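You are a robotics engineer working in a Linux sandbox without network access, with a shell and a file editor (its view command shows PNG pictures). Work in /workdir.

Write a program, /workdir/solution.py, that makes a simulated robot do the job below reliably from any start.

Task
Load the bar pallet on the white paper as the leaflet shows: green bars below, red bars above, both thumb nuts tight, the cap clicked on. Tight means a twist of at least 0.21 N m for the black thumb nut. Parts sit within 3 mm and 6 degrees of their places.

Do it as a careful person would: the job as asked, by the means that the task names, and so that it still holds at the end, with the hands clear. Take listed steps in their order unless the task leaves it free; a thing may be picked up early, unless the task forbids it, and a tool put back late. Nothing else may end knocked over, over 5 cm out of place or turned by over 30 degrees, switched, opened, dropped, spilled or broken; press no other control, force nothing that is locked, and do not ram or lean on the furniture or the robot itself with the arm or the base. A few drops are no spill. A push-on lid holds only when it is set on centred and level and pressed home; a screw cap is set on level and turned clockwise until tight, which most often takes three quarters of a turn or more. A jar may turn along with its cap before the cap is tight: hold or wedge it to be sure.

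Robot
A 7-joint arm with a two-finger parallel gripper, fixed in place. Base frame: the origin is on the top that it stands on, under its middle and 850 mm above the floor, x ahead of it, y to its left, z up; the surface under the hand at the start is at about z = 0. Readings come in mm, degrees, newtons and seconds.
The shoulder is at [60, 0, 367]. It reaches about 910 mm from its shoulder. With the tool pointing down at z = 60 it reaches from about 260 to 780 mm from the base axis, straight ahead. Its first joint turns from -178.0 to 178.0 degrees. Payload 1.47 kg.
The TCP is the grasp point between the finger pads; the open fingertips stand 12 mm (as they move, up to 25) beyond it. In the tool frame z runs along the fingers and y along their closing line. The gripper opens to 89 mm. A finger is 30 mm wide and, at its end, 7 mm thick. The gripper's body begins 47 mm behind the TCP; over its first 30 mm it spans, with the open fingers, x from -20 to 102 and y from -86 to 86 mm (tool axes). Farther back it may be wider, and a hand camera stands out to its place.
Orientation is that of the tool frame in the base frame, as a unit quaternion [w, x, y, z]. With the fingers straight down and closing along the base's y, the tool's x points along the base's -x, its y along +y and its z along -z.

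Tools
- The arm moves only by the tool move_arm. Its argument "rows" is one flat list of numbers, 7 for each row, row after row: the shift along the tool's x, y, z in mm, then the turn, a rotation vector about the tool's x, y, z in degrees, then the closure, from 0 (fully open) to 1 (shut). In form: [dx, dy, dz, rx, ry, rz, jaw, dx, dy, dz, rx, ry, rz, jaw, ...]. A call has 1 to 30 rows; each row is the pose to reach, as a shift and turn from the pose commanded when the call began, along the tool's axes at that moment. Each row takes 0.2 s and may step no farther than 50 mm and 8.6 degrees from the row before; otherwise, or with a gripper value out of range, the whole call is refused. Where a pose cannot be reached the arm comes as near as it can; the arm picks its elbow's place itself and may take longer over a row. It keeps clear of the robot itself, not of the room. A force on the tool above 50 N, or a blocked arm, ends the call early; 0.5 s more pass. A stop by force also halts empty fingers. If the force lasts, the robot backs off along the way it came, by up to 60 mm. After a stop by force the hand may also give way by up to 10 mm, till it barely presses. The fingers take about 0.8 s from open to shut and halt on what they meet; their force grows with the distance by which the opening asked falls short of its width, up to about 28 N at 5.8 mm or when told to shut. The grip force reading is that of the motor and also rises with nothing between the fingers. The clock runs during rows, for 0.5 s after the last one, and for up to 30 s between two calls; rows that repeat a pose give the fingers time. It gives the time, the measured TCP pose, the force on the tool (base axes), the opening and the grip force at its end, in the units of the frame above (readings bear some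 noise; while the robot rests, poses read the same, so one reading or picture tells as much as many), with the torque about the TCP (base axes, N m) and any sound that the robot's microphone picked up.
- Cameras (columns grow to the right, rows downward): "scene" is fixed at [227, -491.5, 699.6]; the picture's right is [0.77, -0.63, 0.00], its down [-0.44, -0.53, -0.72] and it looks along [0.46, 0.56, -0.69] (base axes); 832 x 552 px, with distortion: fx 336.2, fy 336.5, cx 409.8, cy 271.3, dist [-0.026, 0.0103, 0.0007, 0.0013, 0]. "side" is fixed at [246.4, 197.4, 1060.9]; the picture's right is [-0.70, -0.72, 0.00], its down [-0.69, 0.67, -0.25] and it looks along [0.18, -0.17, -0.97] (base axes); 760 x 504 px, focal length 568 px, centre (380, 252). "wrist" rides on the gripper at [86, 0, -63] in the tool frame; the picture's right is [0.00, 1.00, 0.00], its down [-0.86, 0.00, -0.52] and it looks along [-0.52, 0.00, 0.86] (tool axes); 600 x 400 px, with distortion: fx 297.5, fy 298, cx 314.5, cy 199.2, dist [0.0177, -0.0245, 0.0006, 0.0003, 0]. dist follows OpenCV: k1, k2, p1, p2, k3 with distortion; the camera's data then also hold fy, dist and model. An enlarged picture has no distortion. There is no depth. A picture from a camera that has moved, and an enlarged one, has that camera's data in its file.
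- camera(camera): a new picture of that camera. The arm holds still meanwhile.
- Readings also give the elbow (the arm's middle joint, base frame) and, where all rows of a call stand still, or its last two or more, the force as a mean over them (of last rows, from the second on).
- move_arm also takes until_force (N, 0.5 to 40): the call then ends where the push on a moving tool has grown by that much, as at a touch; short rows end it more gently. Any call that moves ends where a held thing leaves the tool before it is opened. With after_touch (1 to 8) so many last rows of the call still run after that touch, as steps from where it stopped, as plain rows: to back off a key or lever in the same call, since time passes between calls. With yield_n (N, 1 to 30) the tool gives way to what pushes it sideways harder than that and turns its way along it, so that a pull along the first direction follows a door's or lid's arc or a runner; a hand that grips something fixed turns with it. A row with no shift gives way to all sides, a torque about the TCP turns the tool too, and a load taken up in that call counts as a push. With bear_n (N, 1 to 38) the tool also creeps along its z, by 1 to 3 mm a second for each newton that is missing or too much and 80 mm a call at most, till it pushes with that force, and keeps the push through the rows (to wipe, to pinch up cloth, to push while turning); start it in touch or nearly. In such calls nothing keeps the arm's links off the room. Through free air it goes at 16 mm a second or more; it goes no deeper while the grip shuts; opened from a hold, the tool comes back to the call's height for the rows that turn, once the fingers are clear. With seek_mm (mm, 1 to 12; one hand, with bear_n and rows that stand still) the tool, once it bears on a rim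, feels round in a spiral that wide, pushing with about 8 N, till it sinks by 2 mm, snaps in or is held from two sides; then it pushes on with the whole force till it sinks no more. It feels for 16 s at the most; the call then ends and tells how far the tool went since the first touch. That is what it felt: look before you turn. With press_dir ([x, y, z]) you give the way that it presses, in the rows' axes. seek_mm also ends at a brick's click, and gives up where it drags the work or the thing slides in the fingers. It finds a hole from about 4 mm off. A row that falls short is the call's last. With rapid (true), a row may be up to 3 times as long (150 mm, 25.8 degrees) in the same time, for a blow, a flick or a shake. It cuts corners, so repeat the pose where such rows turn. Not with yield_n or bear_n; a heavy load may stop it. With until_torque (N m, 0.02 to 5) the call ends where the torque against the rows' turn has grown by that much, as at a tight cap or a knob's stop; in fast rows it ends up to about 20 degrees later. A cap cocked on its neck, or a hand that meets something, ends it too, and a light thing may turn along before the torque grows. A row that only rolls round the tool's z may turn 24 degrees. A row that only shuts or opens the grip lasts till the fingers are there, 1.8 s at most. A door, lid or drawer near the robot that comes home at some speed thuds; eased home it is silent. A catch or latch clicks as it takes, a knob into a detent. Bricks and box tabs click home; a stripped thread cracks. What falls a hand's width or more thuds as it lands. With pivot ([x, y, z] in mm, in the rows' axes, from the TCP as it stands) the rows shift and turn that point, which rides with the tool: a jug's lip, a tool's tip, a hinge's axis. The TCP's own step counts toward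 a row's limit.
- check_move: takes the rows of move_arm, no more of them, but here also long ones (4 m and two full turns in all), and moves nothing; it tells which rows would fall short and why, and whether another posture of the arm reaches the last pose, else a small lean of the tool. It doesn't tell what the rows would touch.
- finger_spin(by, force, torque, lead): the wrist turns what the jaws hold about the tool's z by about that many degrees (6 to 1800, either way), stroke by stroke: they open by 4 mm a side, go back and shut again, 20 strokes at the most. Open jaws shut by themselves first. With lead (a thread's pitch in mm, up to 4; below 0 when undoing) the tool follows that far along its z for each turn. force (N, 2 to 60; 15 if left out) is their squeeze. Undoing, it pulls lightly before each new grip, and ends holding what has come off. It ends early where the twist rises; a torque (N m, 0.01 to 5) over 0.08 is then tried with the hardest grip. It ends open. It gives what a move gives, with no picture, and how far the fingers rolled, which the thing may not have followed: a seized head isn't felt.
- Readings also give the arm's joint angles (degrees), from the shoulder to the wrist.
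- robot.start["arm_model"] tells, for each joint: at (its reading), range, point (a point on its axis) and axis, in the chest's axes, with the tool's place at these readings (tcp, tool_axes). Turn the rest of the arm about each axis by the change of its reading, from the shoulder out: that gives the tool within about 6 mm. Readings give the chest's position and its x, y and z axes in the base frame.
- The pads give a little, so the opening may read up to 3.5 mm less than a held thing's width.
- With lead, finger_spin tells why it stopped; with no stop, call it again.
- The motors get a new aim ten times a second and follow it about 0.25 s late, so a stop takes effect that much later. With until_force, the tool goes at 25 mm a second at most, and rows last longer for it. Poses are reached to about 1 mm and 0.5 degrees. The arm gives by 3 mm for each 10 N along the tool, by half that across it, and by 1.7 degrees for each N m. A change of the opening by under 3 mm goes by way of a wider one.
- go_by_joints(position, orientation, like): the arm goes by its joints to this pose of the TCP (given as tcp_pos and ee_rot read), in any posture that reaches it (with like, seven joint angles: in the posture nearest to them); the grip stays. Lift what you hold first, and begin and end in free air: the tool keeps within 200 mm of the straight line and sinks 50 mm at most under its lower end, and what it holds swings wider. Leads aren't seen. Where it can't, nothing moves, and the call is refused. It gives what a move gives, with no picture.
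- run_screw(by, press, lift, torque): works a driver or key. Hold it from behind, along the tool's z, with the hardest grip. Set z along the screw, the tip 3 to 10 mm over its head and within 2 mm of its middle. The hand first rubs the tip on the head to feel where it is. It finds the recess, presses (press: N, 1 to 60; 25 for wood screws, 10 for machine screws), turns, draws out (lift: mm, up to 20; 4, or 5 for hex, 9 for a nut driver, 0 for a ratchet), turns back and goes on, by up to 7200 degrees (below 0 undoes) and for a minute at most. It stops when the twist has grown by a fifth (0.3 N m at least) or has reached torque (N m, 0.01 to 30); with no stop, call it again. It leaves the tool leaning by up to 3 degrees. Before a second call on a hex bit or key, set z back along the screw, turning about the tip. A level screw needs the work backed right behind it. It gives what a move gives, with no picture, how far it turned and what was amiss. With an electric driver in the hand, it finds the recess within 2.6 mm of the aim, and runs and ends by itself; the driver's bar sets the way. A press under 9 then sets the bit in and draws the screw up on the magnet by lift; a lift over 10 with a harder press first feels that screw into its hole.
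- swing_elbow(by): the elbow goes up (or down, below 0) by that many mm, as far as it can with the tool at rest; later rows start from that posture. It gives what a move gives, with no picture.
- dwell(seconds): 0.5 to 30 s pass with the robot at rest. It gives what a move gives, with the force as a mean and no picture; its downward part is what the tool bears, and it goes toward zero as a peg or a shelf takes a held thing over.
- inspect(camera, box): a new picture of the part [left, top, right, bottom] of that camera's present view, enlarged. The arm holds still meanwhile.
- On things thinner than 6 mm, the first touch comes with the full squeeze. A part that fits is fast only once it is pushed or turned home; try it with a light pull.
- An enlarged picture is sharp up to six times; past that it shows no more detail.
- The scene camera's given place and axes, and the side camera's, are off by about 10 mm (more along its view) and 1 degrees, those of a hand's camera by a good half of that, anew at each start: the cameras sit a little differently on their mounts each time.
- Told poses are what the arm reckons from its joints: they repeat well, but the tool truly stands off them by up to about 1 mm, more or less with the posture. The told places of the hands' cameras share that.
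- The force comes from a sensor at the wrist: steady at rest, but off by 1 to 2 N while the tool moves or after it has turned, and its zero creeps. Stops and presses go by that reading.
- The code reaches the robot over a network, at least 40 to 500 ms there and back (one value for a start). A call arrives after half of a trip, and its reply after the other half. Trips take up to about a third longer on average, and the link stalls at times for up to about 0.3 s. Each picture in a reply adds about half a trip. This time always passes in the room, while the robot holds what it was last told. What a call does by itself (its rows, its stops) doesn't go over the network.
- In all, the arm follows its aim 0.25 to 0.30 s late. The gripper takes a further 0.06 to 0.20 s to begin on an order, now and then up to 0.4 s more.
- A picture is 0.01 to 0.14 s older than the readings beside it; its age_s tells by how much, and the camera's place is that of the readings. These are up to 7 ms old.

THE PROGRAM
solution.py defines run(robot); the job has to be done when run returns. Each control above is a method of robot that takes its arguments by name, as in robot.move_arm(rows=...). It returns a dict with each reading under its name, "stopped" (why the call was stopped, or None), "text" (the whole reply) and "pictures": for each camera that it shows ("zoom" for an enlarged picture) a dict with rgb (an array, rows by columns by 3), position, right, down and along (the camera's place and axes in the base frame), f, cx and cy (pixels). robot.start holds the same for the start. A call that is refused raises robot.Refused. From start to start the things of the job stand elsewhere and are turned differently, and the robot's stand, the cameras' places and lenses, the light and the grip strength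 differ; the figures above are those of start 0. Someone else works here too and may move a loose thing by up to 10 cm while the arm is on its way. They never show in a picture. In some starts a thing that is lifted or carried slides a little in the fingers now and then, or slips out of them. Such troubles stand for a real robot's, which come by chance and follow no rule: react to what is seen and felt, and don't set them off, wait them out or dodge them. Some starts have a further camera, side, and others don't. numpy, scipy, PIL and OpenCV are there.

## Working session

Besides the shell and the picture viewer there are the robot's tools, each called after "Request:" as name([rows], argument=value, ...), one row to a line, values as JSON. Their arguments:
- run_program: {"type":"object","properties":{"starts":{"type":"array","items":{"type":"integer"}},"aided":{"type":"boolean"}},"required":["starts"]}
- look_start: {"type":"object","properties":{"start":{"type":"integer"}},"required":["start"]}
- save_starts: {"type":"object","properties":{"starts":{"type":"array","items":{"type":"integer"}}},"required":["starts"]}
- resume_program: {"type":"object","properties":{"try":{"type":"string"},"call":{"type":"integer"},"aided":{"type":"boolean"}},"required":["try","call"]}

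Start 0 reads:
t: 0.0
tcp_pos: [458.9, 55.7, 265.5]
ee_rot: [0.0, 0.0, 1.0, 0.0]
force: [0.0, 0.0, 0.0]
torque: [0.0, 0.0, 0.0]
opening: 88.8
grip_force: 0.0
joint angles: [86.1, -30.4, -72.7, 134.6, -33.9, 60.1, -145.6]
elbow: [101.2, -138.1, 627.9]
chest position: [-0.1, -0.1, 367.1]
chest axes: [[1.0, 0.0002, 0.0], [-0.0002, 1.0, 0.0], [0.0, 0.0, 1.0]]
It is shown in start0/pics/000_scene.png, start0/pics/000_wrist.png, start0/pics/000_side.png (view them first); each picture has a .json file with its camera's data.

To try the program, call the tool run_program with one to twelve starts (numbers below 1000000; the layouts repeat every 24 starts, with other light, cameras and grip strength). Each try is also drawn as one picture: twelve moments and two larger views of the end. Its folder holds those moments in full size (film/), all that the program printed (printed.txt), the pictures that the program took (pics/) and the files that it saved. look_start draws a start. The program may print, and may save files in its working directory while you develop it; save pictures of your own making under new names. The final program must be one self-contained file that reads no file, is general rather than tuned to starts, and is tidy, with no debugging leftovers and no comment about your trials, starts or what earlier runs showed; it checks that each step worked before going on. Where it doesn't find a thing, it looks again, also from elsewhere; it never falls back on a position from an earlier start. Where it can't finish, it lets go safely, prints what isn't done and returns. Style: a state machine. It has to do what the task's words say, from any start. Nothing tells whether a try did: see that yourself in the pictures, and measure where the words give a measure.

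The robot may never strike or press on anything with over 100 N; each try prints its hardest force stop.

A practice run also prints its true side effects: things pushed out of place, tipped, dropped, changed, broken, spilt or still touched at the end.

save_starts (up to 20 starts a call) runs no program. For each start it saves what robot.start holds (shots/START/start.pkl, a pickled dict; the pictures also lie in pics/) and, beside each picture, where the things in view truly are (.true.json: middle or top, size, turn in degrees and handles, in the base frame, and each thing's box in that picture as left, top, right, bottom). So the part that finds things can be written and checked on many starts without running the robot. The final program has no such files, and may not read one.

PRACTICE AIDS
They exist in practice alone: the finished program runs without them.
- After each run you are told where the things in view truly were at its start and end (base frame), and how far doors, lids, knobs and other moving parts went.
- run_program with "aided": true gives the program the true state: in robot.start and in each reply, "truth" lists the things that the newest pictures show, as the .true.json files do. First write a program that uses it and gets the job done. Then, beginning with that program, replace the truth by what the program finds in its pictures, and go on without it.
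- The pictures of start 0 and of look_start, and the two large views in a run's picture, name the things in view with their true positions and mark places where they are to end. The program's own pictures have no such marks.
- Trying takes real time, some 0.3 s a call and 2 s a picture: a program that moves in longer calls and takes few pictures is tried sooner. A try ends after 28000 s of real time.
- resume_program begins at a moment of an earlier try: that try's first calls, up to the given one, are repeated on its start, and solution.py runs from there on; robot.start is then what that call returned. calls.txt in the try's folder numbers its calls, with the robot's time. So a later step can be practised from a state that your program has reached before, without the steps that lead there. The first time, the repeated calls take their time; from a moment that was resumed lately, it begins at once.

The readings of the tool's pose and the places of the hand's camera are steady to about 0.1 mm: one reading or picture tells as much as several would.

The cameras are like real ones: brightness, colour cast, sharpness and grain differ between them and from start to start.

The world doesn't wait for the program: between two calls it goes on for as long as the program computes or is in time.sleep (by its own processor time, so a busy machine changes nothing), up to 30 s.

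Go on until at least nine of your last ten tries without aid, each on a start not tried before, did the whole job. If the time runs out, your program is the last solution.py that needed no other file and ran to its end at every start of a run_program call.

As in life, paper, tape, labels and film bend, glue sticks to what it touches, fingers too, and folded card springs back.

```bash
cd /workdir; ls -laR . | head -50; for f in start0/pics/*.json; do echo $f; cat $f; echo; done; nproc; free -g; python3 -c "import cv2, scipy, numpy, sys; print(cv2.__version__, scipy.__version__, numpy.__version__, sys.version)"
```

```text
.:
total 16
drwxr-xr-x  4 agent agent 4096 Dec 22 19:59 .
drwxr-xr-x 22 root  root  4096 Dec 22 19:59 ..
drwxr-xr-x  2 agent agent 4096 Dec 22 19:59 pics
drwxr-xr-x  3 agent agent 4096 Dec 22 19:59 start0

./pics:
total 8
drwxr-xr-x 2 agent agent 4096 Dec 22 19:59 .
drwxr-xr-x 4 agent agent 4096 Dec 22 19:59 ..

./start0:
total 12
drwxr-xr-x 3 agent agent 4096 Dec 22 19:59 .
drwxr-xr-x 4 agent agent 4096 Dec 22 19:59 ..
drwxr-xr-x 2 agent agent 4096 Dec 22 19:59 pics

./start0/pics:
total 1380
drwxr-xr-x 2 agent agent   4096 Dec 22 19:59 .
drwxr-xr-x 3 agent agent   4096 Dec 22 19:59 ..
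-rw-r--r-- 1 agent agent    273 Jan  1  1970 000_scene.json
-rw-r--r-- 1 agent agent 559597 Jan  1  1970 000_scene.png
-rw-r--r-- 1 agent agent    196 Jan  1  1970 000_side.json
-rw-r--r-- 1 agent agent 476664 Jan  1  1970 000_side.png
-rw-r--r-- 1 agent agent    269 Jan  1  1970 000_wrist.json
-rw-r--r-- 1 agent agent 351933 Jan  1  1970 000_wrist.png
start0/pics/000_scene.json
{"position": [227.0, -491.5, 699.6], "right": [0.7726, -0.6349, 0.0], "down": [-0.4379, -0.5329, -0.7241], "along": [0.4597, 0.5594, -0.6897], "f": 336.2, "cx": 409.8, "cy": 271.3, "fy": 336.5, "dist": [-0.026, 0.0103, 0.0007, 0.0013, 0], "model": "radial", "age_s": 0.117}
start0/pics/000_side.json
{"position": [246.4, 197.4, 1060.9], "right": [-0.6969, -0.7171, 0.0], "down": [-0.6942, 0.6746, -0.2508], "along": [0.1799, -0.1748, -0.968], "f": 568.3, "cx": 380.0, "cy": 252.0, "age_s": 0.087}
start0/pics/000_wrist.json
{"position": [373.4, 55.9, 329.1], "right": [-0.0005, 1.0, 0.001], "down": [0.8558, -0.0001, 0.5173], "along": [0.5173, 0.0011, -0.8558], "f": 297.5, "cx": 314.5, "cy": 199.2, "fy": 298.0, "dist": [0.0177, -0.0245, 0.0006, 0.0003, 0], "model": "radial", "age_s": 0.108}
2
               total        used        free      shared  buff/cache   available
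Mem:               3           0           3           0           0           3
Swap:              0           0           0
4.12.0 1.16.1 2.3.5 3.13.15 (main, Aug  5 2026, 12:25:43) [GCC 15.3.0]
```

View /workdir/start0/pics/000_scene.png

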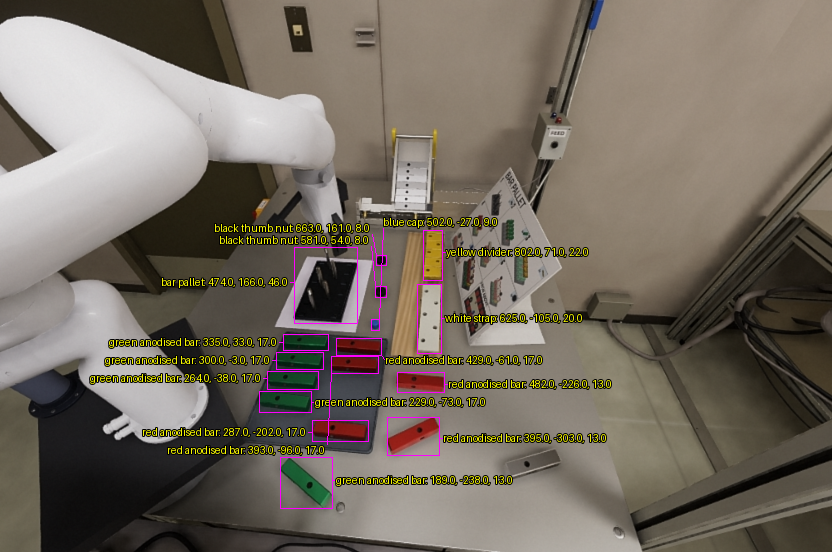

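View /workdir/start0/pics/000_wrist.png

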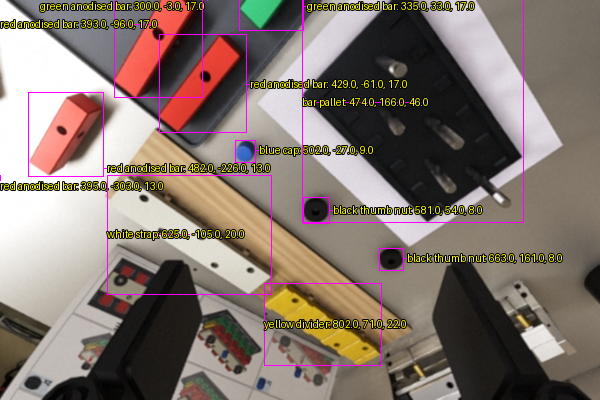

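View /workdir/start0/pics/000_side.png

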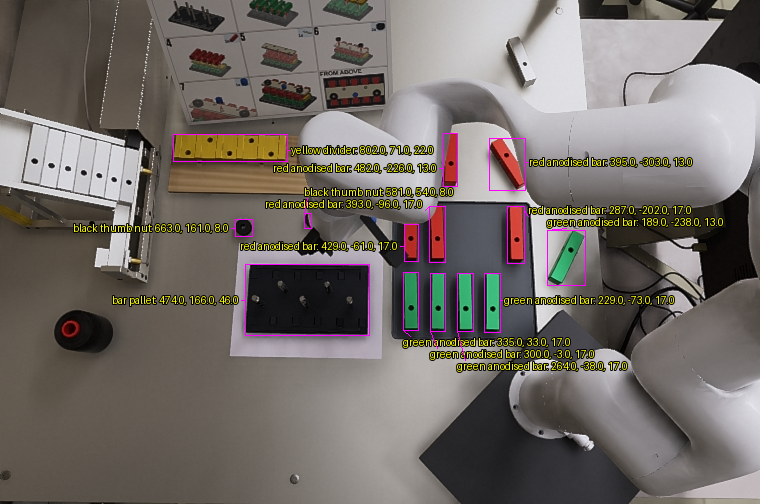

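Request:
save_starts(starts=[0,1,2,3,4,5,6,7,8,9,10,11])

```text
shots/0: start.pkl, pics/000_scene.true.json, pics/000_wrist.true.json, pics/000_side.true.json
shots/1: start.pkl, pics/000_scene.true.json, pics/000_wrist.true.json, pics/000_side.true.json
shots/2: start.pkl, pics/000_scene.true.json, pics/000_wrist.true.json, pics/000_side.true.json
shots/3: start.pkl, pics/000_scene.true.json, pics/000_wrist.true.json, pics/000_side.true.json
shots/4: start.pkl, pics/000_scene.true.json, pics/000_wrist.true.json, pics/000_side.true.json
shots/5: start.pkl, pics/000_scene.true.json, pics/000_wrist.true.json, pics/000_side.true.json
shots/6: start.pkl, pics/000_scene.true.json, pics/000_wrist.true.json, pics/000_side.true.json
shots/7: start.pkl, pics/000_scene.true.json, pics/000_wrist.true.json, pics/000_side.true.json
shots/8: start.pkl, pics/000_scene.true.json, pics/000_wrist.true.json, pics/000_side.true.json
shots/9: start.pkl, pics/000_scene.true.json, pics/000_wrist.true.json, pics/000_side.true.json
shots/10: start.pkl, pics/000_scene.true.json, pics/000_wrist.true.json, pics/000_side.true.json
shots/11: start.pkl, pics/000_scene.true.json, pics/000_wrist.true.json, pics/000_side.true.json
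```

```bash
cd /workdir; ls -R shots | head -30; cat shots/0/pics/*side*.true.json
```

```text
shots:
0
1
10
11
2
3
4
5
6
7
8
9

shots/0:
pics
start.pkl

shots/0/pics:
000_scene.json
000_scene.png
000_scene.true.json
000_side.json
000_side.png
000_side.true.json
000_wrist.json
000_wrist.png
000_wrist.true.json

shots/1:
{"time_s": 0.0, "things": [{"name": "green anodised bar", "centre": [335.0, 33.0, 17.0], "size": [25.0, 105.0, 25.0], "yaw": -134.0, "tilt": 0, "foot_top_z": [4.0, 29.0], "box": [403, 272, 418, 330]}, {"name": "green anodised bar", "centre": [300.0, -3.0, 17.0], "size": [25.0, 105.0, 25.0], "yaw": -136.0, "tilt": 0, "foot_top_z": [4.0, 29.0], "box": [430, 273, 445, 331]}, {"name": "green anodised bar", "centre": [264.0, -38.0, 17.0], "size": [25.0, 105.0, 25.0], "yaw": -135.0, "tilt": 0, "foot_top_z": [4.0, 29.0], "box": [457, 273, 473, 331]}, {"name": "green anodised bar", "centre": [229.0, -73.0, 17.0], "size": [25.0, 105.0, 25.0], "yaw": -137.0, "tilt": 0, "foot_top_z": [4.0, 29.0], "box": [484, 273, 500, 332]}, {"name": "green anodised bar", "centre": [189.0, -238.0, 13.0], "size": [25.0, 105.0, 25.0], "yaw": 17.0, "tilt": 0, "foot_top_z": [0.0, 25.0], "box": [547, 230, 585, 285]}, {"name": "red anodised bar", "centre": [429.0, -61.0, 17.0], "size": [25.0, 105.0, 25.0], "yaw": -136.0, "tilt": 0, "foot_top_z": [4.0, 29.0], "box": [404, 224, 418, 261]}, {"name": "red anodised bar", "centre": [393.0, -96.0, 17.0], "size": [25.0, 105.0, 25.0], "yaw": -134.0, "tilt": 0, "foot_top_z": [4.0, 29.0], "box": [429, 206, 445, 262]}, {"name": "red anodised bar", "centre": [482.0, -226.0, 13.0], "size": [25.0, 105.0, 25.0], "yaw": -136.0, "tilt": 0, "foot_top_z": [0.0, 25.0], "box": [443, 133, 457, 186]}, {"name": "red anodised bar", "centre": [395.0, -303.0, 13.0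], "size": [25.0, 105.0, 25.0], "yaw": 75.0, "tilt": 0, "foot_top_z": [0.0, 25.0], "box": [489, 138, 525, 190]}, {"name": "red anodised bar", "centre": [287.0, -202.0, 17.0], "size": [25.0, 105.0, 25.0], "yaw": -136.0, "tilt": 0, "foot_top_z": [4.0, 29.0], "box": [507, 206, 524, 263]}, {"name": "yellow divider", "centre": [802.0, 71.0, 22.0], "size": [220.0, 50.0, 11.0], "yaw": -135.0, "tilt": 0, "foot_top_z": [16.0, 27.0], "box": [173, 134, 287, 161]}, {"name": "white strap", "centre": [625.0, -105.0, 20.0], "size": [220.0, 50.0, 8.0], "yaw": -135.0, "tilt": 0, "foot_top_z": [16.0, 24.0]}, {"name": "black thumb nut", "centre": [581.0, 54.0, 8.0], "size": [32.0, 30.0, 16.0], "yaw": 131.0, "tilt": 0, "foot_top_z": [0.0, 16.0], "box": [304, 213, 311, 228]}, {"name": "black thumb nut", "centre": [663.0, 161.0, 8.0], "size": [32.0, 30.0, 16.0], "yaw": -75.0, "tilt": 0, "foot_top_z": [0.0, 16.0], "box": [235, 219, 252, 236]}, {"name": "blue cap", "centre": [502.0, -27.0, 9.0], "size": [20.0, 20.0, 18.0], "yaw": -151.0, "tilt": 0, "foot_top_z": [0.0, 18.0]}, {"name": "bar pallet", "centre": [474.0, 166.0, 46.0], "size": [226.0, 130.0, 92.0], "yaw": -135.0, "tilt": 0, "foot_top_z": [0.0, 92.0], "box": [245, 264, 369, 335]}]}
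```

Request:
save_starts(starts=[12,13,14,15,16,17,18,19,20,21,22,23])

```text
shots/12: start.pkl, pics/000_scene.true.json, pics/000_wrist.true.json, pics/000_side.true.json
shots/13: start.pkl, pics/000_scene.true.json, pics/000_wrist.true.json, pics/000_side.true.json
shots/14: start.pkl, pics/000_scene.true.json, pics/000_wrist.true.json, pics/000_side.true.json
shots/15: start.pkl, pics/000_scene.true.json, pics/000_wrist.true.json, pics/000_side.true.json
shots/16: start.pkl, pics/000_scene.true.json, pics/000_wrist.true.json, pics/000_side.true.json
shots/17: start.pkl, pics/000_scene.true.json, pics/000_wrist.true.json, pics/000_side.true.json
shots/18: start.pkl, pics/000_scene.true.json, pics/000_wrist.true.json, pics/000_side.true.json
shots/19: start.pkl, pics/000_scene.true.json, pics/000_wrist.true.json, pics/000_side.true.json
shots/20: start.pkl, pics/000_scene.true.json, pics/000_wrist.true.json, pics/000_side.true.json
shots/21: start.pkl, pics/000_scene.true.json, pics/000_wrist.true.json, pics/000_side.true.json
shots/22: start.pkl, pics/000_scene.true.json, pics/000_wrist.true.json, pics/000_side.true.json
shots/23: start.pkl, pics/000_scene.true.json, pics/000_wrist.true.json, pics/000_side.true.json
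```

```bash
cd /workdir; python3 -c "
import pickle
s=pickle.load(open('shots/0/start.pkl','rb'))
for k,v in s.items():
    if k=='pictures':
        for c,p in v.items(): print(c,{a:(b if a!='rgb' else b.shape) for a,b in p.items()})
    else: print(k,':',v)
"
```

```text
stopped : None
text : t: 0.0
tcp_pos: [458.9, 55.7, 265.5]
ee_rot: [0.0, 0.0, 1.0, 0.0]
force: [0.0, 0.0, 0.0]
torque: [0.0, 0.0, 0.0]
opening: 88.8
grip_force: 0.0
joint angles: [86.1, -30.4, -72.7, 134.6, -33.9, 60.1, -145.6]
elbow: [101.2, -138.1, 627.9]
chest position: [-0.1, -0.1, 367.1]
chest axes: [[1.0, 0.0002, 0.0], [-0.0002, 1.0, 0.0], [0.0, 0.0, 1.0]]
t : 0.0
tcp_pos : [458.9, 55.7, 265.5]
ee_rot : [0.0, 0.0, 1.0, 0.0]
force : [0.0, 0.0, 0.0]
torque : [0.0, 0.0, 0.0]
opening : 88.8
grip_force : 0.0
joint angles : [86.1, -30.4, -72.7, 134.6, -33.9, 60.1, -145.6]
elbow : [101.2, -138.1, 627.9]
chest position : [-0.1, -0.1, 367.1]
chest axes : [[1.0, 0.0002, 0.0], [-0.0002, 1.0, 0.0], [0.0, 0.0, 1.0]]
scene {'position': array([ 227. , -491.5,  699.6]), 'right': array([ 0.7726, -0.6349,  0.    ]), 'down': array([-0.4379, -0.5329, -0.7241]), 'along': array([ 0.4597,  0.5594, -0.6897]), 'f': 336.2, 'cx': 409.8, 'cy': 271.3, 'fy': 336.5, 'dist': array([-0.026 ,  0.0103,  0.0007,  0.0013,  0.    ]), 'model': 'radial', 'age_s': 0.117, 'rgb': (552, 832, 3)}
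wrist {'position': array([373.4,  55.9, 329.1]), 'right': array([-5.e-04,  1.e+00,  1.e-03]), 'down': array([ 8.558e-01, -1.000e-04,  5.173e-01]), 'along': array([ 0.5173,  0.0011, -0.8558]), 'f': 297.5, 'cx': 314.5, 'cy': 199.2, 'fy': 298.0, 'dist': array([ 0.0177, -0.0245,  0.0006,  0.0003,  0.    ]), 'model': 'radial', 'age_s': 0.108, 'rgb': (400, 600, 3)}
side {'position': array([ 246.4,  197.4, 1060.9]), 'right': array([-0.6969, -0.7171,  0.    ]), 'down': array([-0.6942,  0.6746, -0.2508]), 'along': array([ 0.1799, -0.1748, -0.968 ]), 'f': 568.3, 'cx': 380.0, 'cy': 252.0, 'age_s': 0.087, 'rgb': (504, 760, 3)}
arm_model : {'at': [86.14, -30.39, -72.74, 134.63, -33.89, 60.09, -145.56], 'range': [[-175.0, 175.0], [-116.0, 118.0], [-175.0, 175.0], [-3.0, 181.0], [-175.0, 175.0], [-95.0, 178.0], [-175.0, 175.0]], 'point': [[60.0, 0.0, 0.0], [60.0, 0.0, 0.0], [50.0, -147.9, 252.8], [100.9, -137.9, 260.7], [396.5, 12.7, 145.5], [396.5, 12.7, 145.5], [459.1, 55.7, 48.4]], 'axis': [[0.0, 0.0, 1.0], [-0.9977, 0.0673, 0.0], [-0.0341, -0.5048, 0.8626], [-0.2405, 0.8419, 0.4831], [0.7143, 0.4905, -0.4991], [-0.5661, 0.8243, 0.0], [-0.0004, -0.0004, -1.0]], 'slides': [False, False, False, False, False, False, False], 'tcp': [459.1, 55.6, -101.4], 'tool_axes': [[-1.0, -0.0007, 0.0004], [-0.0007, 1.0, -0.0004], [-0.0004, -0.0004, -1.0]]}
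```

Request:
look_start(start=1)

```text
t: 0.0
tcp_pos: [457.8, -67.9, 266.6]
ee_rot: [0.001, 0.001, 1.0, 0.001]
force: [0.0, 0.0, 0.0]
torque: [0.0, 0.0, 0.0]
opening: 88.8
grip_force: 0.1
joint angles: [-98.8, -54.1, 75.1, 131.9, 53.8, 76.3, 129.0]
elbow: [145.1, 219.1, 549.9]
chest position: [0.1, 0.1, 367.2]
chest axes: [[1.0, -0.0002, 0.0], [0.0002, 1.0, 0.0], [0.0, 0.0, 1.0]]
pictures: runs/003_start1/pics/000_scene.png, runs/003_start1/pics/000_wrist.png, runs/003_start1/pics/000_side.png
```

```bash
cd /workdir; mkdir -p tmp; python3 -c "
import cv2, numpy as np
for c,(n,sc) in {'scene':(3,0.8),'side':(3,0.85),'wrist':(3,1)}.items():
  for b in range(0,24,12):
    ims=[cv2.resize(cv2.imread(f'shots/{i}/pics/000_{c}.png'),None,fx=sc,fy=sc,interpolation=cv2.INTER_AREA) for i in range(b,b+12)]
    for i,im in enumerate(ims): cv2.putText(im,str(b+i),(5,25),0,1,(0,255,255),2)
    print([im.shape for im in ims])
    h=max(im.shape[0] for im in ims); w=max(im.shape[1] for im in ims)
    ims=[cv2.copyMakeBorder(im,0,h-im.shape[0],0,w-im.shape[1],0) for im in ims]
    cv2.imwrite(f'tmp/m_{c}_{b}.png',np.vstack([np.hstack(ims[r*3:r*3+3]) for r in range(4)]))
"
```

```text
[(442, 666, 3), (442, 666, 3), (442, 666, 3), (442, 666, 3), (442, 666, 3), (442, 666, 3), (442, 666, 3), (442, 666, 3), (442, 666, 3), (442, 666, 3), (442, 666, 3), (442, 666, 3)]
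[(442, 666, 3), (442, 666, 3), (442, 666, 3), (442, 666, 3), (442, 666, 3), (442, 666, 3), (442, 666, 3), (442, 666, 3), (442, 666, 3), (442, 666, 3), (442, 666, 3), (442, 666, 3)]
[(428, 646, 3), (428, 646, 3), (428, 646, 3), (428, 646, 3), (428, 646, 3), (428, 646, 3), (428, 646, 3), (428, 646, 3), (428, 646, 3), (428, 646, 3), (428, 646, 3), (428, 646, 3)]
[(428, 646, 3), (428, 646, 3), (428, 646, 3), (428, 646, 3), (428, 646, 3), (428, 646, 3), (428, 646, 3), (428, 646, 3), (428, 646, 3), (428, 646, 3), (428, 646, 3), (428, 646, 3)]
[(400, 600, 3), (400, 600, 3), (400, 600, 3), (400, 600, 3), (400, 600, 3), (400, 600, 3), (400, 600, 3), (400, 600, 3), (400, 600, 3), (400, 600, 3), (400, 600, 3), (400, 600, 3)]
[(400, 600, 3), (400, 600, 3), (400, 600, 3), (400, 600, 3), (400, 600, 3), (400, 600, 3), (400, 600, 3), (400, 600, 3), (400, 600, 3), (400, 600, 3), (400, 600, 3), (400, 600, 3)]
```

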